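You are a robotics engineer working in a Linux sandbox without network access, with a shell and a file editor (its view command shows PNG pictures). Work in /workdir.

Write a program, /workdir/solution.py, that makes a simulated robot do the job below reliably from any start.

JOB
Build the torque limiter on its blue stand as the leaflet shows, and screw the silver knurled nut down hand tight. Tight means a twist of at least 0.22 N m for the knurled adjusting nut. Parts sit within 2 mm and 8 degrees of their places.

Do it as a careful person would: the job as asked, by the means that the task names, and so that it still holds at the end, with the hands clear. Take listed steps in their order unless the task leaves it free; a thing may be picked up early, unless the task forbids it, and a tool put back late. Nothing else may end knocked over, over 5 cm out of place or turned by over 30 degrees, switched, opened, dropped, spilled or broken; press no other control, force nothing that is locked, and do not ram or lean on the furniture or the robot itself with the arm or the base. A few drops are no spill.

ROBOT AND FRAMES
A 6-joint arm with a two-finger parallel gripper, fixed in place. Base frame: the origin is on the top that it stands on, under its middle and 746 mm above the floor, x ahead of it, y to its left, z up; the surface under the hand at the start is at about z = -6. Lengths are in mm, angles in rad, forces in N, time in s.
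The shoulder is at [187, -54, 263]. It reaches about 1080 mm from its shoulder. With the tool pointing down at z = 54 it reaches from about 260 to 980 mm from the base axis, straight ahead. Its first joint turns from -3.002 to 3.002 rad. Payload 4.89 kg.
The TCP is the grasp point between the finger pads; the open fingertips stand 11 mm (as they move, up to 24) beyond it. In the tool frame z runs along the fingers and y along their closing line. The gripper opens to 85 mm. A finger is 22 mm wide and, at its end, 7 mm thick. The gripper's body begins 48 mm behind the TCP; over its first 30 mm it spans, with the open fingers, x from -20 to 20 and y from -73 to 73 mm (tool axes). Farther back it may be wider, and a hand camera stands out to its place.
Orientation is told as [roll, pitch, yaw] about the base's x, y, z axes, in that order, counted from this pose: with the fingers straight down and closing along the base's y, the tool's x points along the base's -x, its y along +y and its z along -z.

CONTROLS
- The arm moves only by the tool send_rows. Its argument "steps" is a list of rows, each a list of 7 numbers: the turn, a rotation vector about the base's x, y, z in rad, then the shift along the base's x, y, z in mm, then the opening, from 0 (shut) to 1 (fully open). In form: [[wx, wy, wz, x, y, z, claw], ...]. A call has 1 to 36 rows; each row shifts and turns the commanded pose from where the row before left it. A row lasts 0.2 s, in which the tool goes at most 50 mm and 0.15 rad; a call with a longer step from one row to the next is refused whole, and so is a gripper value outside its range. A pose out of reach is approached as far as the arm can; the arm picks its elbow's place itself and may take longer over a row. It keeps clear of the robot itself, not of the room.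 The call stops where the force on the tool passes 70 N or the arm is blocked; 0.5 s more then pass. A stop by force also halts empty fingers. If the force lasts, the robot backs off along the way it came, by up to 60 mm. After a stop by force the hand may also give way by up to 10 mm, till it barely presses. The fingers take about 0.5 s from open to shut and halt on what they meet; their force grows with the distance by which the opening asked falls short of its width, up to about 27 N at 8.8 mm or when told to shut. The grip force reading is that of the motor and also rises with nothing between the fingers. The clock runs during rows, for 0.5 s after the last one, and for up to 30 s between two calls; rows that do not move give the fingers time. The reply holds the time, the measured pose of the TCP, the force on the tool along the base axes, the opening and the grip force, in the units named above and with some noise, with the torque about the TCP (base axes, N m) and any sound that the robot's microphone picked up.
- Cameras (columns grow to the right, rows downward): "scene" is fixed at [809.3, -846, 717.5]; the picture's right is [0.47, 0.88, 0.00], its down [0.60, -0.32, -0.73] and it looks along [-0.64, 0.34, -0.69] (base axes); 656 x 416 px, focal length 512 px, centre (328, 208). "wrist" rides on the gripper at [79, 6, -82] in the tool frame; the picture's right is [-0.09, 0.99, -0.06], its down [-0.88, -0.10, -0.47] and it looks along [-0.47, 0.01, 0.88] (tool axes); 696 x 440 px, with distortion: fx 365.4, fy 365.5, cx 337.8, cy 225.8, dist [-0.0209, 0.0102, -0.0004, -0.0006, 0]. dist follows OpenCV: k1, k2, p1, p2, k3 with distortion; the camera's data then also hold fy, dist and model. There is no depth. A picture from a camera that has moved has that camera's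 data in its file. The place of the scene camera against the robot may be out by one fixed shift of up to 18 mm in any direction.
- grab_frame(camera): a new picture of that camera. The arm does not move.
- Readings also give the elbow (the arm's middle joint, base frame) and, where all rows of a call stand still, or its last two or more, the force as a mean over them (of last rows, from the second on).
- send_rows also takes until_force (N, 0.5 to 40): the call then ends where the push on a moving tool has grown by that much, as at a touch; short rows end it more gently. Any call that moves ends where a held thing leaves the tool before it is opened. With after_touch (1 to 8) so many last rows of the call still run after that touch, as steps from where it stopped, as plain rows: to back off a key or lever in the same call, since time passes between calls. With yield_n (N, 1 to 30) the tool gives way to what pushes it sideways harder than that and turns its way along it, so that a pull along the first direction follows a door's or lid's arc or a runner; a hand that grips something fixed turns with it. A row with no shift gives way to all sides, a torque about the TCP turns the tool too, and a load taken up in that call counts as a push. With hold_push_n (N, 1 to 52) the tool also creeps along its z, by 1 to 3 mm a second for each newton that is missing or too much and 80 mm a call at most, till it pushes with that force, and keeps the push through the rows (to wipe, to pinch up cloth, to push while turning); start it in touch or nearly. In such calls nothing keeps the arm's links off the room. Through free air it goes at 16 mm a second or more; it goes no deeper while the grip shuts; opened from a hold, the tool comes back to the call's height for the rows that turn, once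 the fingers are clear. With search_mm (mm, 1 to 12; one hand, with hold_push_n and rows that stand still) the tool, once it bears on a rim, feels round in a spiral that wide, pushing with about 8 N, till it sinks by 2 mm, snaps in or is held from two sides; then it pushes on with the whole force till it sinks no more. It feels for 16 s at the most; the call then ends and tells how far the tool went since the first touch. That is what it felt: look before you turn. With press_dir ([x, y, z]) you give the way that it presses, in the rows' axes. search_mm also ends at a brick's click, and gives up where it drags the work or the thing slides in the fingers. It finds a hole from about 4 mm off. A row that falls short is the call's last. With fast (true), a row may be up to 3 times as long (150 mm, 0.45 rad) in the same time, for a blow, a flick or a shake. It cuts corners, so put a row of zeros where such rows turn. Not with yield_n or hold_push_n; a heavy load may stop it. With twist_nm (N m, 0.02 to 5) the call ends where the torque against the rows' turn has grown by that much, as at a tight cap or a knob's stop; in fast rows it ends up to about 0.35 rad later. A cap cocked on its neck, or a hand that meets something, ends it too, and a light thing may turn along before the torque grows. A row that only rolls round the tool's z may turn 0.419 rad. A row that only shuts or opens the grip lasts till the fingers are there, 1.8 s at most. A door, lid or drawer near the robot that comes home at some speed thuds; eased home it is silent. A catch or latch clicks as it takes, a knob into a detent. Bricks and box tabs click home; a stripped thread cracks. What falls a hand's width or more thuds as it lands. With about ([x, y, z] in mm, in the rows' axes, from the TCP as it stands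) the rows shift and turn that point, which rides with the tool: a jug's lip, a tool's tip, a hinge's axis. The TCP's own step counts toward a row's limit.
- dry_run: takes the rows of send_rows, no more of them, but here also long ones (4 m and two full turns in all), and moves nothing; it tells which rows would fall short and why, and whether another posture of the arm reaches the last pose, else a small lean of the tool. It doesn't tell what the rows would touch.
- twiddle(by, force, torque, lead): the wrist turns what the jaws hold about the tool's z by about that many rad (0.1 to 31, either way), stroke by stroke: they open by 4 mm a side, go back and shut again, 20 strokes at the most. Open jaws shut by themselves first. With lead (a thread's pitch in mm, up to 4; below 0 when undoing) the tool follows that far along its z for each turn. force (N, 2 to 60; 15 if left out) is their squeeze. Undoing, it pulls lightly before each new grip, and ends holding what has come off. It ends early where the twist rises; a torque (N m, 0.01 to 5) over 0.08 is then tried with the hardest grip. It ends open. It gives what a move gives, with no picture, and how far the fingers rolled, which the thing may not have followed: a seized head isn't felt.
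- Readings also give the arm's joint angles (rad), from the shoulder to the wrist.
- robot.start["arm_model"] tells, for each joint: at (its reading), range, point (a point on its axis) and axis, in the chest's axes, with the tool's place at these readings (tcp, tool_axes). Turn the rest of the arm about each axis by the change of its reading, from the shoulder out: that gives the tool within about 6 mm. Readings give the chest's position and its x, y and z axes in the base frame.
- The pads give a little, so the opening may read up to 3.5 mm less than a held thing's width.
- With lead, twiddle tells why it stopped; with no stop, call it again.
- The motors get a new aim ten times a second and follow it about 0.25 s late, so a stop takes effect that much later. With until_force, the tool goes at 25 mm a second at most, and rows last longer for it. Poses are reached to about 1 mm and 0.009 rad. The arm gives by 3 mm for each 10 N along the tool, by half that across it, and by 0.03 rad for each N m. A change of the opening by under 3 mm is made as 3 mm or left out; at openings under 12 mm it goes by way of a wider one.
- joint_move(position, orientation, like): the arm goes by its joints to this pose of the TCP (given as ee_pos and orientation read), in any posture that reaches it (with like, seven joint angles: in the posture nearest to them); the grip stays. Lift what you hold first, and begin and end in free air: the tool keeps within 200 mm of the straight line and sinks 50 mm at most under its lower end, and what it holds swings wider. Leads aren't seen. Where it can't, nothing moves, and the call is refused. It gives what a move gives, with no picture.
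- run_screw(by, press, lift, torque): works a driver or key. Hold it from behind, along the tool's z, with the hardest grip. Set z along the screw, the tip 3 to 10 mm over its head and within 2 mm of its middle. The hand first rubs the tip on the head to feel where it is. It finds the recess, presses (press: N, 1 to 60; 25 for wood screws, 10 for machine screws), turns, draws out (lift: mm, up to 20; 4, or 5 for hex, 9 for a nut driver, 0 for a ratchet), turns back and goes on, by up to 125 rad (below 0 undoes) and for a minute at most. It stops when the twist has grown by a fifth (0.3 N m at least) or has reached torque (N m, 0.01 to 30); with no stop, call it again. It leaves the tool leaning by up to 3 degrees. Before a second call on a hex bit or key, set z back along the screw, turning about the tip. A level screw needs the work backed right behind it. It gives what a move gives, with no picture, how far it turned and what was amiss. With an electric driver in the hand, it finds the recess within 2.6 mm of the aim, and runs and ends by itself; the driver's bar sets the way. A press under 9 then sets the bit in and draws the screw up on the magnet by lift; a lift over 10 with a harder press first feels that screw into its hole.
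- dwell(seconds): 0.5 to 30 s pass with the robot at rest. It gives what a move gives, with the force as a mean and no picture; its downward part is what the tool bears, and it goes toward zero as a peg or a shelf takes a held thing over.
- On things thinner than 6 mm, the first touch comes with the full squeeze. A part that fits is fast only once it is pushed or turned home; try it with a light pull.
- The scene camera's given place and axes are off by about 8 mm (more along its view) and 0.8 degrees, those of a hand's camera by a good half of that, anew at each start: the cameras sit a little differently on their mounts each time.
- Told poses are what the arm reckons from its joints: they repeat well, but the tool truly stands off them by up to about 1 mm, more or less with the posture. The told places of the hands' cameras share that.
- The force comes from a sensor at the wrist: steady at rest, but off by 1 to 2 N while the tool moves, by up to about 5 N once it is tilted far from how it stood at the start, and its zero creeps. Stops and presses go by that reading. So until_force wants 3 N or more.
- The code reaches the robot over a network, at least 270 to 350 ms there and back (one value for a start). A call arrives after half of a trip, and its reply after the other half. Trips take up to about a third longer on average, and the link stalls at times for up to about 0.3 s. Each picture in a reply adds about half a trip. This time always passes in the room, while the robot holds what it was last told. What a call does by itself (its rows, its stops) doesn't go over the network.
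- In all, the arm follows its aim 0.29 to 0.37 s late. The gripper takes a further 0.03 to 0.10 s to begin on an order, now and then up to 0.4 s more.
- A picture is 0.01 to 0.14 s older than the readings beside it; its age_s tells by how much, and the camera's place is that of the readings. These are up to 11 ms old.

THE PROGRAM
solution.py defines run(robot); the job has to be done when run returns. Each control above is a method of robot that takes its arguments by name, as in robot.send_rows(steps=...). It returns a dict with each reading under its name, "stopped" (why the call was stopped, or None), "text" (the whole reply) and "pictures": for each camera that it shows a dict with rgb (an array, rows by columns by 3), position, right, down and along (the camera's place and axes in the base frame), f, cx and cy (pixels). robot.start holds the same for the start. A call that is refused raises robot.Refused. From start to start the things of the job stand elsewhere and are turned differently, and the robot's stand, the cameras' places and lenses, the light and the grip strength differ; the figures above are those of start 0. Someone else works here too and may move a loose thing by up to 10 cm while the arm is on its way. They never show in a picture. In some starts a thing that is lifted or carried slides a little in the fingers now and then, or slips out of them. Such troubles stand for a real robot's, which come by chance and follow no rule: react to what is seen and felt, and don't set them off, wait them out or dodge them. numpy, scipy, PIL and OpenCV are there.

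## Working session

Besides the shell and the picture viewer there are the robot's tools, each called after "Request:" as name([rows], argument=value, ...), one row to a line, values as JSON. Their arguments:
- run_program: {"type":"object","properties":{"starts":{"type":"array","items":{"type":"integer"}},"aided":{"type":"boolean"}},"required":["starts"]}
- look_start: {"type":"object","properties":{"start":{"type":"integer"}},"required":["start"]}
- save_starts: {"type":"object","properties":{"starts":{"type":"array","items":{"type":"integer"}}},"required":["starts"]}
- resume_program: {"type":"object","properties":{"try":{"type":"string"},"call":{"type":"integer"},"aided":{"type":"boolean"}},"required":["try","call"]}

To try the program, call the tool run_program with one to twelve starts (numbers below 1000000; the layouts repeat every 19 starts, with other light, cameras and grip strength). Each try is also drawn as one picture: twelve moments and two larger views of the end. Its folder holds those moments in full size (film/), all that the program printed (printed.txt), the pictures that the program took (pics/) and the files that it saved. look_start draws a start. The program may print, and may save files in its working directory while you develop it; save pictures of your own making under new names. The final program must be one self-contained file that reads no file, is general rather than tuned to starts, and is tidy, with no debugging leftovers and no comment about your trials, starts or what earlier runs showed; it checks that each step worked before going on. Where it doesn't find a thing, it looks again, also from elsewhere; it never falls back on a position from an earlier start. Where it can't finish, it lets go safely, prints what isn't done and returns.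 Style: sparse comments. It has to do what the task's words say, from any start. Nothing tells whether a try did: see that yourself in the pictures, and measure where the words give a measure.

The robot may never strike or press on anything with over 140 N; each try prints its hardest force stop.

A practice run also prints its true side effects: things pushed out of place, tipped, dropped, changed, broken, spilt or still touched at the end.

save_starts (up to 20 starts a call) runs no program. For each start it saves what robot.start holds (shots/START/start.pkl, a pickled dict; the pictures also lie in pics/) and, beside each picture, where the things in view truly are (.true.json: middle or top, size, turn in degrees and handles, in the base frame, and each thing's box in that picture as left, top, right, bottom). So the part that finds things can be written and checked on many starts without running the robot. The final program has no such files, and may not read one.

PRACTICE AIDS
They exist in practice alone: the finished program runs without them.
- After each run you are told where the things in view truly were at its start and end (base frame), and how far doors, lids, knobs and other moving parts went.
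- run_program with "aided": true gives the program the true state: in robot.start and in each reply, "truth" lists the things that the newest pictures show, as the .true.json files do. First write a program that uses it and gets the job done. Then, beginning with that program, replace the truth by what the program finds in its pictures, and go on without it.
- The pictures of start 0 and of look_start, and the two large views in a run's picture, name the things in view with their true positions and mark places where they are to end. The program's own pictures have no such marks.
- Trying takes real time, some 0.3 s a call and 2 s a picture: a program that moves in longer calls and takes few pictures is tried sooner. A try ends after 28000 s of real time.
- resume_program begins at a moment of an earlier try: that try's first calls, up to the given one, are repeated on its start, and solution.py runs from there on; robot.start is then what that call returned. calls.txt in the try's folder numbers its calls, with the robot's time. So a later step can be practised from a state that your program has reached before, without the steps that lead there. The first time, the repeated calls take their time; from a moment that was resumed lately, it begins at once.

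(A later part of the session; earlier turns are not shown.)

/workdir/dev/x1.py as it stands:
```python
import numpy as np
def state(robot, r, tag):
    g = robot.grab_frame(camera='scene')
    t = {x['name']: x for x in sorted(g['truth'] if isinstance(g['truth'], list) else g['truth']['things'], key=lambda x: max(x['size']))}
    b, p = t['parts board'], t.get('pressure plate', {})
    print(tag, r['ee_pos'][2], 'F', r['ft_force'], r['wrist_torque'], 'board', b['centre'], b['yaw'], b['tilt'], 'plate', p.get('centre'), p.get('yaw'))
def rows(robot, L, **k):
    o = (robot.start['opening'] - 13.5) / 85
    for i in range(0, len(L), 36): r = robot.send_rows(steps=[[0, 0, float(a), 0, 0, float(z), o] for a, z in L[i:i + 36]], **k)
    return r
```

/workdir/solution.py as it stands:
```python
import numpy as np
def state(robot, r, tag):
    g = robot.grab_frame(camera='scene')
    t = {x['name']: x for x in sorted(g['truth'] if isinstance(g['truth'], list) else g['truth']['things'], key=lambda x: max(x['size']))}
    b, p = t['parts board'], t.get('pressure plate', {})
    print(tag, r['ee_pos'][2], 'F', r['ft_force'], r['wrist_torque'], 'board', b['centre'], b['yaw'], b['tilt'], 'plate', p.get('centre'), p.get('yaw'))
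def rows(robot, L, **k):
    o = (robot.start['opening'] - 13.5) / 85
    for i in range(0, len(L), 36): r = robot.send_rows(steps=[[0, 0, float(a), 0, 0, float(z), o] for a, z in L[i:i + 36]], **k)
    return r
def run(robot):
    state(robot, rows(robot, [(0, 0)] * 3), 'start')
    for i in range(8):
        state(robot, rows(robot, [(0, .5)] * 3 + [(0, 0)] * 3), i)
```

```bash
cd /workdir && grep -v '^     \.' runs/007_start17/log.txt | head -12 | cut -c1-200; head -c 1500 runs/007_start17/printed.txt; echo; grep -n -i -B1 -A8 'plate' runs/007_start17/log.txt | head -40 | cut -c1-190; grep -n -i 'wriggl\|def unpeg\|twist' runs/008_start17/solution.py | head; grep -B2 -A6 '< grip_on\|> lift\|< pick' runs/008_start17/log.txt | grep -i -B8 'carry  plate' | cut -c1-190
```

```text
   touch 29.9 [908.3, 52.3, 92.3] [0.0, 0.004, 0.061] [-0.1, -0.1, 0.7] [0.02, 0.04, 0.0] 0.0 28.7 stopped in row 26: the force on the tool changed by as much  []
stand [908.4   51.57  -5.46] [909.0, 52.0, 32.0] [-4.0, 69.0] sc 0.9336236234779149 0.9632107023411371 dz 1.2498002961357884
lining [713.18 -95.11  20.79] [714.0, -95.0, 20.0] 0.8958333333333334 -0.014166397334153069 178.0
   at 38.3 [713.6, -95.0, 39.7] [0.002, -0.002, -0.145] [0.2, -0.1, 0.0] [0.02, 0.03, 0.0] 56.9 0.1  []
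   shut 40.7 [713.6, -95.1, 39.9] [-0.003, -0.002, -0.145] [0.4, 0.6, 1.0] [-0.06, 0.06, -0.01] 41.0 35.4  []
   lift 42.6 [713.3, -95.4, 51.4] [-0.003, -0.002, -0.145] [0.1, -0.3, -0.5] [0.05, 0.01, -0.01] 41.0 34.9  []
  held [ -0.45  -0.   -19.11] 8.293893354356499 seen [  0.47  -0.32 -19.2 ] [-1.6  -1.41  0.  ] 8.07191115142986 0.8402777777777778
   err [ 0.11 -0.15  0.54]
   down 59.8 [908.9, 51.4, 64.1] [-0.004, 0.002, 0.064] [-1.8, 0.0, 7.0] [0.11, 0.03, 0.04] 41.0 35.8  []
   above seat [ 0.02 -0.28  0.03]
   open 62.0 [908.9, 51.3, 64.1] [-0.002, 0.002, 0.064] [-0.3, 0.0, 0.5] [0.01, -0.04, 0.01] 56.9 0.0  []
   truth [([909.0, 52.0, 44.0], 0, -170.0), ([698.0, 71.0, 20.0], 0, -173.0)]

51-   truth [([909.0, 52.0, 44.0], 0, -170.0), ([910.0, 51.0, 53.0], 0, -175.0)]
52:plate [622.05 -18.64  22.82] [623.0, -18.0, 21.0] 0.8888888888888888 43.944869683462464 -132.0
53-   at 175.2 [622.0, -18.4, 40.1] [0.006, 0.004, -0.028] [-0.1, 0.0, 0.4] [0.0, -0.01, 0.0] 56.9 0.0  []
54-   shut 176.9 [622.1, -18.4, 40.5] [-0.002, 0.002, -0.028] [-1.1, 0.4, 3.2] [0.05, 0.0, -0.02] 41.0 36.0  []
55-   lift 178.9 [621.8, -18.3, 51.6] [-0.002, 0.002, -0.03] [0.0, -0.5, -2.6] [0.06, 0.01, -0.04] 41.0 35.9  []
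56-  held [ -0.01  -0.   -17.68] 45.54903687735193 seen [  0.5   -0.33 -18.21] [-2.83 -0.4   0.  ] 87.98648408979604 0.4444444444444444
57-   err [-0.35 -0.   -1.52]
58-   err [-0.65  0.1  -0.42]
59-   err [-0.65  0.2  -0.72]
60-   err [ 0.05 -0.1  -0.62]
580:        miss, twist = pose.at - self.aim.at, turn_between(self.aim, pose)
581:        if np.linalg.norm(miss) > 4 or np.linalg.norm(twist) > 0.04:
584:            self.aim = self.aim.moved(0.3 * miss, 0.3 * twist)
849:            # It may sit tight on its peg: twisting frees it without lifting the board.
903:            if "twist" in hand.twiddle(by=16, force=20, torque=NUT_TORQUE, lead=THREAD_PITCH * self.scale):
     . 151 send [ 0.   0.  71.7]  t 275.9 [697.4, 70.2, 123.1] [0.0, 0.002, 0.108] F [-0.1, -0.1, -0.2] [0.01, 02, 02] o 41.0  
     . 152 send [232.8 -20.7  -0.2]  t 278.3 [930.3, 48.7, 123.5] [0.005, 002, 0.056] F [-0.3, -0.3, 0.6] [0.03, 04, 01] o 41.0  
     . 153 send [-0.1  0.3 -0.3]  t 279.6 [930.2, 49.6, 122.9] [0.005, 002, 0.057] F [0.2, -0.2, 0.1] [0.02, 0.03, 01] o 41.0  
> stand_in  V30 P([908.5  51.6  -5.4] y38.1 l[0. 0.]) #154
--
     . 189 send [0. 0. 8.]  t 347.3 [622.9, -18.2, 43.6] [0.0, 0.003, 031] F [-0.1, -0.4, -0.2] [0.04, 02, 02] o 41.0  
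     . 190 send [ 0.  0. 14.]  t 349.2 [622.6, -18.2, 57.2] [0.0, 0.003, 031] F [-0.3, -0.3, -0.4] [0.03, 03, 02] o 41.0  
< pick = P([ -0.1  -0.  -14.6] y2.2 l[ 0.  -0.1])
> carry  plate P([ -0.1  -0.  -14.6] y2.2 l[ 0.  -0.1]) #190
```

```bash
cd /workdir && for d in 012_start131 012_start120 016_start135; do grep -A8 '> close_on  plate' runs/$d/log.txt | grep -A2 'send .0. 0. 0.' | cut -c1-150; done; cat dev/x1.py - > solution.py <<'E'
def run(robot):
    state(robot, rows(robot, [(0, 0)] * 3), 'start')
    for i in range(5):
        state(robot, rows(robot, [(0, .5)] * 4 + [(0, 0)] * 3), i)
        state(robot, robot.dwell(seconds=8), 'dw')
E
```

```text
     . 185 send [0. 0. 0.] t 388.1 [622.0, -18.2, 37.9] [0.0, 0.0, -0.032] F [0.3, -0.4, -0.3] [0.02, 0.01, 0.0] o 40.9  
     . 186 send [0. 0. 8.] t 395.5 [622.4, -17.7, 43.7] [0.003, 0.004, -0.035] F [0.4, -0.7, -0.4] [0.07, 0.04, 0.01] o 40.9  
     . 187 send [ 0.  0. 14.] t 397.4 [621.8, -17.8, 58.5] [0.003, 0.004, -0.035] F [-0.4, -1.0, -1.6] [0.12, -0.06, 0.0] o 40.9  
     . 165 send [0. 0. 0.] t 351.3 [444.5, -482.8, 44.7] [0.0, 0.002, -0.9] F [0.0, 0.7, -0.2] [-0.09, 0.0, 0.05] o 45.2  
     . 166 send [0. 0. 8.] t 358.7 [444.2, -483.1, 51.3] [0.001, 0.004, -0.902] F [-0.3, 0.3, -1.2] [-0.03, -0.02, 0.0] o 45.2  
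     . 167 send [ 0.  0. 14.] t 360.8 [444.5, -482.7, 65.3] [0.001, 0.004, -0.902] F [-0.6, 0.0, -1.7] [0.01, -0.09, -0.02] o 45.2  
     . 186 send [0. 0. 0.] t 371.5 [528.0, -447.9, 37.3] [0.005, -0.004, -0.768] F [0.1, -0.2, 1.1] [0.04, -0.02, 0.03] o 45.1  
     . 187 send [0. 0. 8.] t 378.9 [528.2, -447.5, 43.6] [0.003, -0.003, -0.765] F [-0.2, -0.2, -1.0] [0.03, -0.03, 0.02] o 45.1  
```

Request:
resume_program(try="012_start131", call=185, aided=true)

```text
start 131: the program ran to its end; ended at 451 s after 22 calls; force stops 0; side effects: tl plate is still touched; picture: runs/018_start131/film.png
truly, at the start (base frame, mm): limiter stand middle [909.0, 52.0, 32.0], turned -142.0 degrees; friction lining middle [714.0, -95.0, 20.0], turned 178.0 degrees; bronze centre bush middle [630.0, -102.0, 21.0], turned 8.0 degrees; plate sprocket middle [706.0, -10.0, 21.0], turned -170.0 degrees; friction lining middle [698.0, 71.0, 20.0], turned -173.0 degrees; pressure plate middle [623.0, -18.0, 21.0], turned -132.0 degrees; knurled adjusting nut middle [708.0, -173.0, 3.0], turned -111.0 degrees; parts board middle [664.0, -14.0, 8.0], turned 5.0 degrees
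truly, at the end (base frame, mm): limiter stand middle [909.0, 52.0, 32.0], turned -142.0 degrees; plate sprocket middle [910.0, 52.0, 49.0], turned -175.0 degrees; friction lining middle [909.0, 51.0, 53.0], turned 179.0 degrees; pressure plate middle [623.0, -18.0, 30.0], turned -135.0 degrees; knurled adjusting nut middle [708.0, -173.0, 3.0], turned -111.0 degrees; parts board middle [664.0, -14.0, 8.0], turned 6.0 degrees; limiter leaflet middle [702.0, 276.0, 126.0], turned 13.0 degrees; wooden mallet middle [428.0, 157.0, 27.0], turned 117.0 degrees; bench oil can middle [234.0, 166.0, 70.0], turned -14.0 degrees; lid middle [234.0, 166.0, 137.0], turned -14.0 degrees
start 37.8 F [0.3, -0.5, -0.3] [0.03, 0.01, 0.0] board [664.0, -14.0, 8.0] 5.0 0 plate [623.0, -18.0, 21.0] -135.0
0 39.3 F [0.1, -0.6, -2.6] [0.05, 0.03, 0.0] board [664.0, -14.0, 9.0] 5.0 0 plate [622.0, -18.0, 22.0] -135.0
dw 39.8 F [0.0, -0.6, -0.7] [0.06, -0.02, 0.03] board [664.0, -14.0, 8.0] 6.0 0 plate [623.0, -18.0, 23.0] -135.0
1 41.3 F [0.3, -0.6, -0.8] [0.07, 0.04, 0.02] board [664.0, -14.0, 8.0] 6.0 0 plate [623.0, -18.0, 24.0] -135.0
dw 41.3 F [0.3, -0.6, -1.0] [0.06, 0.04, 0.02] board [664.0, -14.0, 8.0] 6.0 0 plate [623.0, -18.0, 24.0] -135.0
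2 43.5 F [0.5, -0.5, -1.5] [0.06, 0.07, 0.02] board [664.0, -14.0, 8.0] 6.0 0 plate [623.0, -18.0, 26.0] -135.0
dw 43.5 F [0.3, -0.4, -1.2] [0.05, 0.04, 0.02] board [664.0, -14.0, 8.0] 6.0 0 plate [623.0, -18.0, 26.0] -135.0
3 45.2 F [0.0, -0.5, -1.2] [0.07, 0.01, 0.0] board [664.0, -14.0, 8.0] 6.0 0 plate [623.0, -18.0, 28.0] -135.0
dw 45.2 F [0.0, -0.6, -1.3] [0.07, 0.0, 0.02] board [664.0, -14.0, 8.0] 6.0 0 plate [623.0, -18.0, 28.0] -135.0
4 47.3 F [0.0, -0.1, -1.6] [-0.01, -0.01, -0.01] board [664.0, -14.0, 8.0] 6.0 0 plate [623.0, -18.0, 30.0] -135.0
dw 47.3 F [-0.1, -0.1, -1.7] [-0.01, -0.02, 0.0] board [664.0, -14.0, 8.0] 6.0 0 plate [623.0, -18.0, 30.0] -135.0
```

```bash
cd /workdir && cat dev/x1.py - > solution.py <<'E'
def run(robot):
    for i in range(5):
        state(robot, rows(robot, [(0, .1)] * 18), i)
E
```

```text
(no output)
```

Request:
resume_program(try="012_start131", call=185, aided=true)

```text
start 131: the program ran to its end; ended at 414 s after 10 calls; force stops 0; side effects: tl plate is still touched; picture: runs/019_start131/film.png
truly, at the start (base frame, mm): limiter stand middle [909.0, 52.0, 32.0], turned -142.0 degrees; friction lining middle [714.0, -95.0, 20.0], turned 178.0 degrees; bronze centre bush middle [630.0, -102.0, 21.0], turned 8.0 degrees; plate sprocket middle [706.0, -10.0, 21.0], turned -170.0 degrees; friction lining middle [698.0, 71.0, 20.0], turned -173.0 degrees; pressure plate middle [623.0, -18.0, 21.0], turned -132.0 degrees; knurled adjusting nut middle [708.0, -173.0, 3.0], turned -111.0 degrees; parts board middle [664.0, -14.0, 8.0], turned 5.0 degrees
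truly, at the end (base frame, mm): limiter stand middle [909.0, 52.0, 32.0], turned -142.0 degrees; plate sprocket middle [910.0, 52.0, 49.0], turned -175.0 degrees; friction lining middle [909.0, 51.0, 53.0], turned 179.0 degrees; pressure plate middle [623.0, -18.0, 30.0], turned -135.0 degrees; knurled adjusting nut middle [708.0, -173.0, 3.0], turned -111.0 degrees; parts board middle [664.0, -14.0, 8.0], turned 6.0 degrees; limiter leaflet middle [702.0, 276.0, 126.0], turned 13.0 degrees; wooden mallet middle [428.0, 157.0, 27.0], turned 117.0 degrees; bench oil can middle [234.0, 166.0, 70.0], turned -14.0 degrees; lid middle [234.0, 166.0, 137.0], turned -14.0 degrees
0 39.5 F [0.0, 0.0, -0.8] [0.0, 0.0, 0.0] board [664.0, -14.0, 9.0] 5.0 1 plate [623.0, -18.0, 22.0] -135.0
1 42.4 F [0.7, 0.0, -0.7] [-0.02, 0.09, 0.01] board [664.0, -14.0, 8.0] 6.0 0 plate [623.0, -18.0, 25.0] -135.0
2 43.8 F [0.6, -0.4, -0.9] [0.04, 0.08, -0.01] board [664.0, -14.0, 8.0] 6.0 0 plate [623.0, -18.0, 27.0] -135.0
3 45.8 F [0.4, -0.6, -1.4] [0.06, 0.05, 0.01] board [664.0, -14.0, 8.0] 6.0 0 plate [623.0, -18.0, 28.0] -135.0
4 47.4 F [0.1, -0.2, -1.2] [0.01, 0.02, 0.0] board [664.0, -14.0, 8.0] 6.0 0 plate [623.0, -18.0, 30.0] -135.0
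```

Request:
resume_program(try="012_start120", call=165, aided=true)

```text
start 120: the program ran to its end; ended at 377 s after 10 calls; force stops 0; side effects: tl plate is still touched; picture: runs/020_start120/film.png
truly, at the start (base frame, mm): limiter stand middle [618.0, -668.0, 40.0], turned 24.0 degrees; friction lining middle [568.0, -528.0, 26.0], turned -86.0 degrees; bronze centre bush middle [359.0, -523.0, 27.0], turned -78.0 degrees; plate sprocket middle [483.0, -567.0, 27.0], turned 119.0 degrees; friction lining middle [399.0, -606.0, 26.0], turned 123.0 degrees; pressure plate middle [444.0, -483.0, 27.0], turned 163.0 degrees; knurled adjusting nut middle [646.0, -532.0, 8.0], turned 145.0 degrees; wooden mallet middle [421.0, -290.0, 31.0], turned 43.0 degrees; parts board middle [463.0, -524.0, 13.0], turned -64.0 degrees; lid middle [346.0, 10.0, 162.0], turned -14.0 degrees
truly, at the end (base frame, mm): limiter stand middle [618.0, -668.0, 40.0], turned 24.0 degrees; friction lining middle [618.0, -669.0, 63.0], turned -95.0 degrees; plate sprocket middle [618.0, -668.0, 58.0], turned 131.0 degrees; pressure plate middle [444.0, -482.0, 36.0], turned 169.0 degrees; knurled adjusting nut middle [646.0, -532.0, 8.0], turned 145.0 degrees; parts board middle [462.0, -524.0, 13.0], turned -64.0 degrees; wooden mallet middle [421.0, -290.0, 31.0], turned 43.0 degrees; limiter leaflet middle [737.0, -405.0, 129.0], turned -44.0 degrees
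0 45.0 F [-0.4, 0.5, -0.7] [-0.11, -0.03, 0.04] board [463.0, -524.0, 13.0] -64.0 0 plate [444.0, -483.0, 28.0] 169.0
1 48.2 F [-0.4, 0.3, -1.1] [-0.04, -0.05, 0.0] board [462.0, -524.0, 13.0] -64.0 0 plate [444.0, -483.0, 31.0] 169.0
2 49.6 F [-0.8, 0.3, -1.2] [-0.02, -0.1, -0.01] board [462.0, -524.0, 13.0] -64.0 0 plate [444.0, -482.0, 32.0] 169.0
3 51.9 F [-0.5, 0.5, -1.1] [-0.07, -0.06, -0.01] board [462.0, -524.0, 13.0] -64.0 0 plate [444.0, -482.0, 34.0] 169.0
4 53.4 F [-0.1, 0.3, -1.1] [-0.04, 0.01, -0.02] board [462.0, -524.0, 13.0] -64.0 0 plate [444.0, -482.0, 36.0] 169.0
```

```bash
cd /workdir && ls && wc -l src/* && cat dev/sub.py dev/build.sh dev/wrap.py && cat src/a_vision.py
```

```text
__pycache__
dev
pics
runs
shots
solution.py
src
start0
  567 src/a_vision.py
  175 src/b_hand.py
  351 src/c_job.py
 1093 total
def sub(p,*pairs):
    s=open(p).read()
    for a,b in zip(pairs[::2],pairs[1::2]):
        assert s.count(a)==1,(p,a,s.count(a)); s=s.replace(a,b)
    open(p,'w').write(s)
V,H,J='src/a_vision.py','src/b_hand.py','src/c_job.py'
#!/bin/bash
cd /workdir; cat src/*.py dev/wrap.py "$@" > solution.py; python3 -m py_compile solution.py && wc -l src/*.py | tail -1


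# ======== dev logging
import pickle, time, traceback, functools
np.set_printoptions(precision=2, suppress=True, linewidth=220)
_LOG = open('log.txt', 'w'); _S = dict(n=0, job=None, calls=0, ctx='')
def log(*a): print(*a, file=_LOG, flush=True)
def fm(x):
    if isinstance(x, Ring): return x.name
    if isinstance(x, Pose): return 'P(%s y%.1f l%s)' % (x.at.round(1), np.degrees(x.yaw), np.degrees(x.lean[:2]).round(1))
    if isinstance(x, View): return 'V%s' % getattr(x, 'num', '')
    if isinstance(x, (tuple, list)): return '[' + ', '.join(map(fm, x[:6])) + ']'
    if isinstance(x, (float, np.floating)): return '%.2f' % x
    if isinstance(x, (Job, Hand)) or callable(x): return ''
    return str(x)
def traced(f, name, enter=False):
    @functools.wraps(f)
    def g(*a, **k):
        if enter:
            log('>', name, *[fm(x) for x in a], '#%d' % _S['calls']); old = _S['ctx']; _S['ctx'] = name + ''.join(x.name for x in a if isinstance(x, Ring))
        try: r = f(*a, **k)
        except (Setback, Trouble) as e:
            log('!', name, repr(e)); raise
        finally:
            if enter: _S['ctx'] = old
        if name in ('put_on', 'press_on'): log('< rel', name, '%.1f' % (r - a[0].on_hub(a[2])[2] - a[1].height))
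        if name == 'follow_stand': log('< rel stand %.2f' % r[0], (r[1].at - a[1].at)[:2].round(1), '%.1f' % np.degrees(wrap(r[1].yaw - a[1].yaw)))
        if r is not None or not enter: log('<', name, *([] if enter else [fm(x) for x in a[:2]]), '=', fm(r))
        return r
    return g
for _n in [n for n in vars(Job) if callable(vars(Job)[n]) and n not in ('__init__', 'on_hub', 'size', 'viewpoint', 'crowding', 'check_hold', 'look_from', 'holds', 'stand_guesses', 'grasp_on_shaft')]: setattr(Job, _n, traced(getattr(Job, _n), _n, True))
for _n in ('fit_lying_ring', 'fit_flat_ring', 'fit_leaning_ring', 'fit_held_ring', 'calibrate', 'stand_candidates', 'nearest_leaflet', 'follow_stand'): globals()[_n] = traced(globals()[_n], _n)
class Spy:
    def __init__(s, r): s.r = r; s.start = r.start; s.Refused = r.Refused
    def __getattr__(s, n):
        def f(**k):
            if 'HOOK' in globals(): HOOK(s.r, n, k)
            r = getattr(s.r, n)(**k); _S['calls'] += 1
            if n == 'grab_frame': _S['pic'] = r['pictures'][k['camera']]; _S['truth'] = r.get('truth')
            elif 'ee_pos' in r:
                d = np.sum(k['steps'], 0)[3:6].round(1) if 'steps' in k else ''
                log('     .', _S['calls'], n[:4], d, *['%s%.3g' % (a[0], b) for a, b in k.items() if not isinstance(b, list)], 't', r['t'], r['ee_pos'], r['orientation'], 'F', r['ft_force'], r['wrist_torque'], 'o', r['opening'], (r['stopped'] or '').replace('stopped in ', '').replace('the force on the tool', 'F')[:38], r.get('fingers rolled', ''), *[l for l in r['text'].split('\n') if 'sound' in l or 'heard' in l])
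            return r
        return f
_look = Hand.look
def look(self, camera='wrist'):
    v = _look(self, camera); v.num = _S['n']; _S['n'] += 1; j = _S['job']
    pickle.dump(dict(pic=_S['pic'], truth=_S['truth'], last={k: x for k, x in self.reading.items() if k != 'pictures'}, fix=self.fix if camera == 'wrist' else np.zeros(6), mount=tuple(getattr(self, 'mount', ())), stand=tuple(getattr(j, 'stand', ())), scale=getattr(j, 'scale', 1)), open('%03d_%s.pkl' % (v.num, _S['ctx'] if camera == 'wrist' else 'scene'), 'wb'))
    return v
Hand.look = look
_init = Job.__init__
def init(self, robot): _S['job'] = self; _init(self, robot)
Job.__init__ = init
_run = run
def run(robot):
    t0 = time.time()
    try: _run(Spy(robot))
    except Exception: log(traceback.format_exc()); print(traceback.format_exc()[-600:])
    log('real time', time.time() - t0)
"""Builds the torque limiter on its blue stand and screws the knurled nut down hand tight."""
from collections import namedtuple
from contextlib import suppress
from copy import copy
from itertools import product

import cv2
import numpy as np
from scipy.spatial.transform import Rotation

# Proportions of the kit in mm; its scale is measured on the stand. Rings: outer and inner radius, height, bevel.
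RING_SIZES = {
    "lining": (21.9, 12.4, 4.0, 0.45),
    "bush": (15.4, 12.3, 5.8, 0.7),
    "sprocket": (29.85, 15.9, 6.0, 0.0),
    "plate": (21.9, 12.4, 6.0, 0.1),
    "nut": (20.9, 12.3, 16.0, 0.0),
}
TEETH, TOOTH_ROOT, PLATE_FLAT = 18, 24.2, 11.1
STAND_HALF, FLANGE_RADIUS = np.array([74.3, 54.3]), 21.8
BOARD_TOP, STAND_TOP, PEG_SEAT, FLANGE_TOP, SHAFT_TOP = 12.0, 20.0, 24.0, 50.0, 79.0

# The leaflet's order, with the height at which each part comes to rest.
STACK = (("lining", 50.0), ("bush", 54.0), ("sprocket", 54.0), ("lining", 60.0), ("plate", 64.0), ("nut", 70.0))
THREAD_PITCH = 1.5
# Twists asked for in turn, in N m: the later ones are for fingers that slip on the nut before the first is reached.
NUT_TWISTS = (0.35, 0.35, 0.35, 0.35, 0.29, 0.25)

UP = np.array([0.0, 0.0, 1.0])


# ---------------------------------------------------------------- geometry

def rotation(vector):
    return cv2.Rodrigues(np.asarray(vector, float))[0]


def heading(angle):
    return np.stack([np.cos(angle), np.sin(angle), np.zeros_like(angle)], -1)


def wrap(angle, period=2 * np.pi):
    return (angle + period / 2) % period - period / 2


def unit(v):
    return v / np.maximum(np.linalg.norm(v, axis=-1, keepdims=True), 1e-9)


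def flat_distance(a, b):
    return np.linalg.norm((a - b)[..., :2], axis=-1)


def lean_of(normal):
    """The rotation vector that takes the vertical to this direction."""
    return unit(np.cross(UP, normal)) * np.arccos(np.clip(normal[2], -1, 1))


def grid(half, step):
    g = np.arange(-round(half / step), round(half / step) + 1) * step
    x, y = np.meshgrid(g, g)
    return np.stack([x, y, 0 * x], -1).astype(float)


class Pose(namedtuple("Pose", "at axes")):
    """A place and three axes. A ring's place is the middle of its upper face."""

    @staticmethod
    def of(at, yaw=0.0, lean=(0, 0, 0)):
        return Pose(np.array(at, float), rotation(lean) @ rotation(yaw * UP))

    @property
    def normal(self):
        return self.axes[:, 2]

    @property
    def lean(self):
        return lean_of(self.normal)

    @property
    def tilt(self):
        return np.linalg.norm(self.lean)

    @property
    def yaw(self):
        x = rotation(-self.lean) @ self.axes[:, 0]
        return np.arctan2(x[1], x[0])

    def moved(self, shift, turn=(0, 0, 0)):
        return Pose(self.at + shift, rotation(turn) @ self.axes)

    def then(self, other):
        return Pose(self.at + self.axes @ other.at, self.axes @ other.axes)

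    def inverse(self):
        return Pose(-self.at @ self.axes, self.axes.T)

    def place(self, outline):
        points, tangents = outline
        return self.at + points @ self.axes.T, tangents @ self.axes.T


def turn_between(a, b):
    return Rotation.from_matrix(b.axes @ a.axes.T).as_rotvec()


def curve(radius, count):
    """Points and tangents of a closed curve whose radius is a number or a function of the angle."""
    def points(a):
        return heading(a) * (radius(a)[:, None] if callable(radius) else radius)
    angles = (np.arange(count) + 0.5) * 2 * np.pi / count
    return points(angles), unit(points(angles + 1e-3) - points(angles - 1e-3))


def joined(*outlines):
    return tuple(np.vstack(part) for part in zip(*outlines))


class Ring(namedtuple("Ring", "name scale outer inner height bevel walls", defaults=[0])):
    """A part's shape. `walls` tells how many of its walls, from the outside, can't be told from its face."""

    @staticmethod
    def of(name, scale):
        return Ring(name, scale, *(scale * size for size in RING_SIZES[name]))

    @property
    def width(self):
        return 2 * self.outer

    def looks(self):
        return [self._replace(walls=walls) for walls in range(3 if self.bevel else 1)]

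    def drop(self, tilt):
        """How far its lowest point lies below the middle of its upper face."""
        return self.outer * np.sin(tilt) + self.height * np.cos(tilt)

    def rims(self, pose, view, count=72, plain=False):
        """The outer and inner edge as this view sees them, in the ring's own axes."""
        def teeth(a):
            return np.interp(np.abs(wrap(a * TEETH)) / np.pi, [0.13, 0.66], [self.outer, TOOTH_ROOT * self.scale])

        def flats(a):
            return np.minimum(self.inner, PLATE_FLAT * self.scale / np.maximum(np.abs(np.sin(a)), 0.1))

        rims = [curve(teeth, 8 * TEETH) if self.name == "sprocket" and not plain else curve(self.outer, count),
                curve(flats if self.name == "plate" and not plain else self.inner, count)]
        eye = (view.at - pose.at) @ pose.axes
        for i, (points, tangents) in enumerate(rims):
            wall_shows = (-1) ** i * (np.cross(tangents, UP) * (eye - points)).sum(1) > 0
            points[:, 2] = np.where(wall_shows & (i < self.walls), self.bevel - self.height, -self.bevel)
        return rims


def stand_outline(pose, scale, view, flange=True):
    """The stand's silhouette as this view sees it. The stand's place is the middle of its foot."""
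    eye = (view.at - pose.at) @ pose.axes / scale
    parts = []
    for out in heading(np.arange(4) * np.pi / 2):
        along = np.cross(UP, out)
        reach, length = np.abs(out[:2]) @ STAND_HALF, np.abs(along[:2]) @ STAND_HALF
        if eye @ out < reach:
            points = out * reach + STAND_TOP * UP + np.outer(np.linspace(-0.93, 0.93, 24) * length, along)
            parts.append((points, np.tile(along, (len(points), 1))))
    if flange:
        points, tangents = curve(FLANGE_RADIUS, 96)
        clear = unit(points) @ unit(eye * [1, 1, 0]) > -0.7
        parts.append((points[clear] + FLANGE_TOP * UP, tangents[clear]))
    points, tangents = joined(*parts)
    return pose.place((points * scale, tangents))


# ---------------------------------------------------------------- pictures

def edge_field(image, blur):
    """Edge directions as doubled angles, with a length that saturates with the contrast."""
    soft = cv2.GaussianBlur(image, (0, 0), blur)
    gx, gy = (cv2.Sobel(soft, cv2.CV_32F, dx, 1 - dx) * (blur / 8) for dx in (1, 0))
    xx, yy, xy = (gx * gx).sum(2), (gy * gy).sum(2), (gx * gy).sum(2)
    return np.dstack([xx - yy, 2 * xy]) / (xx + yy + 30.0)[..., None]


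def lookup(image, uv):
    flat = np.asarray(uv, np.float32).reshape(len(uv), -1, 2)
    return cv2.remap(image, flat, None, cv2.INTER_LINEAR).reshape(uv.shape[:-1] + image.shape[2:])


class View:
    """A picture with its camera. `fix` corrects the camera's pose in its own axes; `tint` is the bench's colour."""

    def __init__(self, picture, fix=np.zeros(6), tint=None):
        self.image = cv2.GaussianBlur(np.asarray(picture["rgb"], np.float32), (0, 0), 0.7)
        self.field = edge_field(self.image, 1.5)
        u, _, vt = np.linalg.svd(np.array([picture["right"], picture["down"], picture["along"]], float).T)
        self.told = Pose(np.array(picture["position"], float), u @ vt)
        self.focal = np.array([picture["f"], picture.get("fy", picture["f"])])
        self.centre = np.array([picture["cx"], picture["cy"]])
        self.dist = np.array(picture.get("dist", np.zeros(5)), float)
        self.grey = self.bench_colour()
        if tint is not None:
            self.grey = tint * np.clip(self.grey[1] / tint[1], 0.95, 1.15)
        self.correct(fix)

    def bench_colour(self):
        pixels = self.image[::6, ::6].reshape(-1, 3) + 1
        level = pixels.mean(1)
        plain = (level > 55) & (level < 215) & (np.ptp(pixels, axis=1) < 0.33 * level)
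        return np.median(pixels[plain] if plain.sum() > 50 else pixels, axis=0)

    def correct(self, fix):
        self.at, self.axes = self.told.then(Pose(fix[:3], rotation(fix[3:])))

    def project(self, points):
        q = (points - self.at) @ self.axes
        depth = np.maximum(q[..., 2], 1e-3)
        x, y = np.clip(q[..., 0] / depth, -3, 3), np.clip(q[..., 1] / depth, -3, 3)
        k1, k2, p1, p2, k3 = self.dist
        r = np.minimum(x * x + y * y, 2.5)
        gain = 1 + r * (k1 + r * (k2 + r * k3))
        u = x * gain + 2 * p1 * x * y + p2 * (r + 2 * x * x)
        v = y * gain + 2 * p2 * x * y + p1 * (r + 2 * y * y)
        return np.stack([u, v], -1) * self.focal + self.centre

    def along_ray(self, point, z):
        """The point at height z that is seen in the same direction."""
        return point + (self.at - point) * (z - point[2]) / (self.at - point)[2]

    def shows(self, uv, margin=4):
        size = np.array(self.image.shape[1::-1])
        return ((uv > margin) & (uv < size - 1 - margin)).all(-1)

    def colours(self, points):
        """The colours at these points, relative to the bench's."""
        return (lookup(self.image, self.project(points)) + 4) / (self.grey + 4)

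    def normals(self, points, tangents):
        along = unit(self.project(points + 0.1 * tangents) - self.project(points))
        return along[:, ::-1] * [1, -1]

    def agreement(self, outline, shifts):
        """How well the picture's edges follow the outline at each of the shifts, up to 1."""
        nx, ny = self.normals(*outline).T
        field = lookup(self.field, self.project(outline[0] + shifts[:, None]))
        return (field[..., 0] * (nx * nx - ny * ny) + field[..., 1] * 2 * nx * ny).mean(1)

    def contrast(self, outline):
        uv, normal = self.project(outline[0]), self.normals(*outline)
        step = lookup(self.image, uv + normal) - lookup(self.image, uv - normal)
        return (np.sqrt(np.linalg.norm(step, axis=1)) * self.shows(uv)).mean()

    def edges(self, outline, reach):
        """The edge pixel next to each point of the outline, with its normal and a weight."""
        uv, normal = self.project(outline[0]), self.normals(*outline)
        steps = np.arange(-reach - 1, reach + 1.01, 0.5)
        lines = uv[:, None] + steps[:, None] * normal[:, None]
        side = (normal[:, ::-1] * [1, -1])[:, None]
        profile = sum(lookup(self.image, lines + k * side) for k in (-1, 0, 1)) / 3
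        slope = np.linalg.norm(profile[:, 2:] - profile[:, :-2], axis=2)
        before, middle, after, steps = slope[:, :-2], slope[:, 1:-1], slope[:, 2:], steps[2:-2]
        merit = ((middle > before) & (middle >= after)) * middle / (middle + 10) * np.exp(-0.5 * (steps / reach) ** 2)
        best = np.arange(len(uv)), merit.argmax(1)
        a, b, c = before[best], middle[best], after[best]
        weight = np.clip((b - 3) / 10, 0, 1) * (merit[best] > 0) * self.shows(uv, reach + 2)
< truncated lines 343-348 >
... that fits."""
    slack = np.asarray(slack, float)
    x = np.zeros(len(slack))

    def misses(x):
        return np.concatenate([((view.project(outline[0]) - uv) * normal).sum(1)
                               for view, outline, (uv, normal, _) in zip(views, model(x * slack), found)])

    for reach in reaches:
        found = [view.edges(outline, reach) for view, outline in zip(views, first or model(x * slack))]
        strength = np.concatenate([weight for _, _, weight in found])
        first = None
        for _ in range(5):
            miss = misses(x)
            slopes = np.array([misses(x + 1e-3 * e) - miss for e in np.eye(len(x))]) / 1e-3
            spread = max(0.4, 1.5 * np.median(np.abs(miss)))
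            weight = strength / (1 + (miss / spread) ** 2)
            x = x - np.linalg.solve(slopes * weight @ slopes.T + np.eye(len(x)), slopes @ (weight * miss) + x)
    fits = (np.abs(misses(x)) < 1.0) & (strength > 0.1)
    shown = sum(view.shows(view.project(outline[0])).sum() for view, outline in zip(views, model(x * slack)))
    return x * slack, fits.sum() / max(shown, 0.5 * len(fits))


def peaks(score, floor, apart, most):
    """Row and column of the highest peaks of a map."""
    score = score.copy()
    for _ in range(most):
        _, value, _, (column, row) = cv2.minMaxLoc(score)
        if value < floor:
            return
        yield row, column
        cv2.circle(score, (column, row), apart, -1, -1)


# ---------------------------------------------------------------- finding the stand

def stand_candidates(view, bench):
    """(score, pose) of the blue patches that are shaped like the stand, the best first."""
    step = 4
    points, window = grid(1100, step) + bench * UP, grid(130, step)

    def blue(height):
        r, g, b = np.moveaxis(view.colours(points + height * UP), -1, 0)
        return ((b > 1.3 * r) & (b > 1.08 * g)).astype(np.float32)

    footprint = blue(STAND_TOP) * blue(4)
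    yaws = np.radians(np.arange(0, 180, 5))
    maps = []
    for yaw in yaws:
        outside = (np.abs(window @ rotation(yaw * UP))[..., :2] - STAND_HALF).max(-1)
        face, border = (outside < 0) & (outside > -24), (outside > 2) & (outside < 24)
        maps.append(cv2.filter2D(footprint, -1, face / face.sum() - border / border.sum()))
    radius = np.linalg.norm(window, axis=-1)
    hub, around = radius < 20, (radius > 24) & (radius < 36)
    hub_score = cv2.filter2D(blue(FLANGE_TOP - 4), -1, around / around.sum() - hub / hub.sum())
    score = np.sqrt(np.maximum(np.max(maps, 0), 0) * np.maximum(cv2.dilate(hub_score, np.ones((7, 7))), 0))
    which = np.argmax(maps, 0)
    return [(score[at], Pose.of(points[at], yaws[which[at]])) for at in peaks(score, 0.35, 25, 3)]


def fit_stand(view, pose, scale):
    """The stand's pose in one view, sought round a rough guess, and the share that fits."""
    shifts = grid(20, 1.0).reshape(-1, 3)
    ray = (view.at - pose.at - 30 * UP) * 0.025
    guesses = [pose.moved(k * ray, turn * UP) for k in range(-7, 8) for turn in (-0.03, 0, 0.03)]
    scores = np.array([view.agreement(stand_outline(g, scale, view), shifts) for g in guesses])
    i, j = np.unravel_index(scores.argmax(), scores.shape)
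    guess = guesses[i].moved(shifts[j])
    outline = guess.inverse().place(stand_outline(guess, scale, view))
    x, share = fit_edges([view], lambda x: [guess.moved(x[:3], x[3] * UP).place(outline)], [5, 5, 10, 0.1])
    return guess.moved(x[:3], x[3] * UP), share


def follow_stand(view, guess, scale):
    """The share that fits and the stand's pose on the bench, by the outline of its foot close to a guess."""
    outline = guess.inverse().place(stand_outline(guess, scale, view, flange=False))
    x, share = fit_edges([view], lambda x: [guess.moved(x * [1, 1, 0], x * UP).place(outline)], [3, 3, 0.05])
    return share, guess.moved(x * [1, 1, 0], x * UP)


def calibrate(views, poses, mount):
    """The hand camera's correction and the stand's pose and scale, from the stand's pose in several views."""
    outlines = [pose.inverse().place(stand_outline(pose, 1.0, view)) for view, pose in zip(views, poses)]

    def unpack(x):
        fix = np.r_[mount.axes.T @ [x[0], x[1], 0], x[2:5]]
        return fix, poses[0].moved(x[5:8], x[8] * UP), float(1 + x[9])

    def model(x):
        fix, stand, scale = unpack(x)
        for view in views:
            view.correct(fix)
        bevelled = [np.where(p[:, 2:] < FLANGE_TOP - 1, p * (1 + x[10]) + x[11] * UP, p) for p, _ in outlines]
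        return [stand.place((points * scale, outline[1])) for points, outline in zip(bevelled, outlines)]

    slack = [4, 4, 0.008, 0.008, 0.008, 20, 20, 30, 0.1, 0.1, 0.002, 0.2]
    x, share = fit_edges(views, model, slack, (2, 3, 2), [p.place(o) for p, o in zip(poses, outlines)])
    return (*unpack(x), share)


# ---------------------------------------------------------------- finding the rings

def face_colours(view, ring, pose, across):
    outer = TOOTH_ROOT * ring.scale if ring.name == "sprocket" else ring.outer
    return view.colours(pose.place(curve(ring.inner + across * (outer - ring.inner), 36))[0])


def is_paper(colours):
    return colours.min(-1) > 1.25


def woodiness(colours):
    r, g, b = np.moveaxis(colours, -1, 0)
    return np.clip((r / b - 1.25) / 0.25, 0, 1) * (r > 1.05 * g) * (g > b) * (g > 0.6)


def looks_like(view, ring, pose, leeway=1.0):
    if is_paper(view.colours(pose.place(curve(ring.outer + 10, 36))[0])).mean() > 0.5:
        return False
    r, g, b = np.median(face_colours(view, ring, pose, 0.55), axis=0)
    if ring.name == "lining":
        return leeway * r > max(1.15 * g, 1.3 * b)
    if ring.name == "bush":
        return leeway * r > max(g, 1.2 * b)
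    if max(r / g, g / r) > 1.18 * leeway or max(r / b, b / r) > 1.4 * leeway ** 2:
        return False
    return g < 0.9 * leeway if ring.name == "plate" else g * leeway > 0.7


def stands_out(view, ring, pose):
    """How much of the ring's face is of one colour that ends at its rims, up to 1."""
    def tone(colours):
        return np.log(np.maximum(colours, 0.02)) @ np.array([[3, 0, 0], [-3, 2, 1], [0, -2, 0]])

    face = np.median(tone(face_colours(view, ring, pose, 0.55)), axis=0)
    shares = []
    for (points, _), across, side in zip(ring.rims(pose, view, 36, True), (0.72, 0.35), (1, -1)):
        beyond = pose.at + (points + 3 * side * unit(points * [1, 1, 0])) @ pose.axes.T
        on, off = (np.linalg.norm(tone(colours) - face, axis=1)
                   for colours in (face_colours(view, ring, pose, across), view.colours(beyond)))
        shares.append(np.clip(2 * (off - on) / (off + on + 0.1), 0, 1).mean())
    return min(shares)


def ring_candidates(view, ring, bench):
    """Places where the view shows two ovals about one middle, of about this ring's size and colour."""
    step = 1.25
    points = view.along_ray(view.at + view.axes[:, 2], bench + PEG_SEAT * ring.scale) + grid(400, step)
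    field = edge_field(lookup(view.image, view.project(points)), 0.8)
    shapes = [(size, 1, 0) for size in (0.92, 0.97, 1.02)]
    shapes += [(0.98, squash, a) for squash in (0.6, 0.8, 1.15) for a in np.arange(6) * np.pi / 6]
    best = np.zeros(field.shape[:2], np.float32)
    for size, squash, angle in shapes:
        warp = rotation(angle * UP) @ np.diag([squash, 1, 1]) * size / step
        scores = []
        for radius in (ring.inner - 0.6,) if ring.name == "sprocket" else (ring.inner - 0.6, ring.outer):
            spots, tangents = (part @ warp.T for part in curve(radius, 64))
            tx, ty, _ = unit(tangents).T
            kernel = np.zeros((61, 61, 2), np.float32)
            column, row, _ = np.rint(spots + 30).astype(int).T
            np.add.at(kernel, (row, column), np.c_[ty * ty - tx * tx, -2 * tx * ty] / 64)
            scores.append(np.maximum(sum(cv2.filter2D(field[..., k], -1, kernel[..., k]) for k in (0, 1)), 0))
        best = np.maximum(best, np.sqrt(cv2.dilate(scores[0], np.ones((3, 3))) * scores[-1]))
    places = [points[at] for at in peaks(best, 0.33, 14, 40)]
    return [place for place in places if looks_like(view, ring, Pose.of(place), 1.1)][:7]


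def best_yaw(views, ring, pose):
    """The pose, turned about its own axis so that the teeth or the flats match."""
    period = {"sprocket": 2 * np.pi / TEETH, "plate": np.pi}.get(ring.name)
    if period is None:
        return pose
    turned = [pose.moved(0, a * pose.normal) for a in np.arange(-period / 2, period / 2, 0.05)]
    return max(turned, key=lambda p: sum(view.contrast(p.place(joined(*ring.rims(p, view)))) for view in views))


Fit = namedtuple("Fit", "merit pose")


def ranked(fits):
    return sorted(fits, key=lambda fit: -fit.merit)


def refine_ring(views, ring, pose, slack):
    for reaches in ((3, 2), (2, 1.5)):
        start = best_yaw(views, ring, pose)
        outlines = [joined(*ring.rims(start, view)) for view in views]
        x, share = fit_edges(views, lambda x: list(map(start.moved(x[:3], x[3:]).place, outlines)), slack, reaches)
        pose = start.moved(x[:3], x[3:])
    clear = np.mean([stands_out(view, ring, pose) for view in views])
    weight = 0.2 if ring.name == "bush" else 0.5  # a narrow, glinting face tells little
    return Fit(share ** (1 - weight) * clear ** weight, pose)


def fit_ring(views, ring, guesses, shifts, slack, tries=2, known=False):
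    """The best fit of a ring near one of the guesses, with any of the shifts. Its merit goes up to 1."""
    fits = []
    for look in ring.looks():
        rough = []
        for guess in guesses:
            rims = [look.rims(guess, view, 28, True)[ring.name == "sprocket":] for view in views]
            score = sum(view.agreement(guess.place(joined(*rim)), shifts) for view, rim in zip(views, rims))
            rough.append(Fit(score.max(), guess.moved(shifts[score.argmax()])))
        fits += [refine_ring(views, look, pose, slack) for _, pose in ranked(rough)[:tries]]
    return ranked(Fit(merit * (known or any(looks_like(view, ring, pose) for view in views)), pose)
                  for merit, pose in fits)[0]


def over_stand(points, stand, scale, margin):
    return (np.abs((points - stand.at) @ stand.axes)[..., :2] < STAND_HALF * scale + margin).all(-1)


def resting(view, ring, stand, near, level, lean=(0, 0, 0)):
    """The pose of a ring that rests on this level and is seen in the direction of `near`."""
    z = stand.at[2] + level * ring.scale + ring.drop(np.linalg.norm(lean))
    return Pose.of(view.along_ray(near, z), 0, lean)


def fit_flat_ring(views, ring, stand, near):
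    on_stand = over_stand(resting(views[0], ring, stand, near, STAND_TOP).at, stand, ring.scale, 5)
    levels = (0, STAND_TOP) if on_stand else (0, BOARD_TOP, PEG_SEAT)
    guesses = [resting(views[0], ring, stand, near, level) for level in levels]
    return fit_ring(views, ring, guesses, grid(4, 0.8).reshape(-1, 3), [3, 3, 0, 0, 0, 0.1], 3)


def fit_leaning_ring(views, ring, stand, near):
    leans = [lean for lean in grid(1.0, 0.2).reshape(-1, 3) if np.linalg.norm(lean) < 1.05]
    guesses = [resting(views[0], ring, stand, near, level, lean)
               for lean in leans for level in range(0, 32 if np.linalg.norm(lean) < 0.3 else 22, 4)]
    merit, pose = fit_ring(views, ring, guesses, grid(4, 0.8).reshape(-1, 3), [3, 3, 1, 0.1, 0.1, 0.1])
    return Fit(merit * (-6 < pose.at[2] - ring.drop(pose.tilt) - stand.at[2] < 36), pose)


def fit_lying_ring(views, ring, stand, near):
    flat = fit_flat_ring(views, ring, stand, near)
    leaning = fit_leaning_ring(views, ring, stand, near) if flat.merit < 0.88 else flat
    return leaning if leaning.merit > flat.merit + 0.12 else flat


def ring_guesses(views, ring, stand):
    """Rough fits of a ring in two far views, the likeliest first."""
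    leads = [(order, near) for order in (views, views[::-1]) for near in ring_candidates(order[0], ring, stand.at[2])]
    given = []
    for fitter, floor in ((fit_flat_ring, 0.45), (fit_leaning_ring, 0.62)):
        for fit in ranked(fitter(order, ring, stand, near) for order, near in leads):
            if fit.merit > floor and all(flat_distance(fit.pose.at, other) > 15 for other in given):
                given.append(fit.pose.at)
                yield fit


def fit_held_ring(views, ring, expected):
    """Fits a ring that may have slid or tipped between the fingers. Views and poses are in the hand's axes."""
    shifts = grid(11, 0.8).reshape(-1, 3)
    shifts, slack = shifts[np.abs(shifts[:, 1]) < 1], [2, 0.5, 2, 0.01, 0.1, 0.1]
    guesses = [expected.moved(dz * UP, (0, pitch, 0)) for dz in range(-9, 10, 3) for pitch in np.linspace(-0.8, 0.8, 17)]
    still, slid = (fit_ring(views, ring, poses, shifts, slack, 5, known=True) for poses in ([expected], guesses))
    return slid if slid.merit > still.merit + 0.05 else still


# ---------------------------------------------------------------- what is in the way

def obstacles(views, middle, stand, scale):
    """Points around `middle`, and how surely something stands there that is higher than it."""
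    points = middle + grid(70, 1.0)
    matches = []
    for rise in np.arange(4, 34, 2.5):
        a, b = (edge_field(lookup(view.image, view.project(points + rise * UP)) / 2, 1.0) for view in views)
        matches.append((a * b).sum(-1))
    taken = np.clip(np.max(matches, 0) - 0.15, 0, 0.4) / 0.4
    level = (middle - stand.at)[2] / scale
    if level < STAND_TOP - 2:
        taken += 2 * over_stand(points, stand, scale, 2)
    if level < BOARD_TOP - 2:
        taken += np.min([woodiness(view.colours(points + (BOARD_TOP - level) * scale * UP)) for view in views], 0)
    taken += 2 * (flat_distance(points, stand.at) < 30 * scale)
    return points.reshape(-1, 3), taken.ravel()


def nearest_leaflet(views, point):
    """The nearest point of the bench, if any, that wide white paper covers in the first view that shows it."""
    points = point + grid(300, 4)
    covered, shown = np.zeros((2, *points.shape[:2]), bool)
    for view in views:
        white = is_paper(view.colours(points)).astype(np.uint8)
        for cleaning in (cv2.MORPH_CLOSE, cv2.MORPH_OPEN):
            white = cv2.morphologyEx(white, cleaning, np.ones((3, 3)))
        _, labels, stats, _ = cv2.connectedComponentsWithStats(white)
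        covered |= (labels > 0) & (stats[labels, cv2.CC_STAT_AREA] > 300) & ~shown
        shown |= view.shows(view.project(points), 30)
    paper = points[covered]
    return paper[np.linalg.norm(paper - point, axis=1).argmin()] if len(paper) else None


def board_candidates(view, stand):
    """The middles of wide wooden patches near the stand."""
    points = stand.at + grid(700, 5) + BOARD_TOP * UP
    wood = woodiness(view.colours(points))
    score = cv2.GaussianBlur(wood, (0, 0), 14) - cv2.GaussianBlur(wood, (0, 0), 40)
    score *= np.clip(2 - np.linalg.norm(points - stand.at, axis=-1) / 260, 0, 1)
    return [points[at] for at in peaks(score, 0.1, 40, 3)]
```

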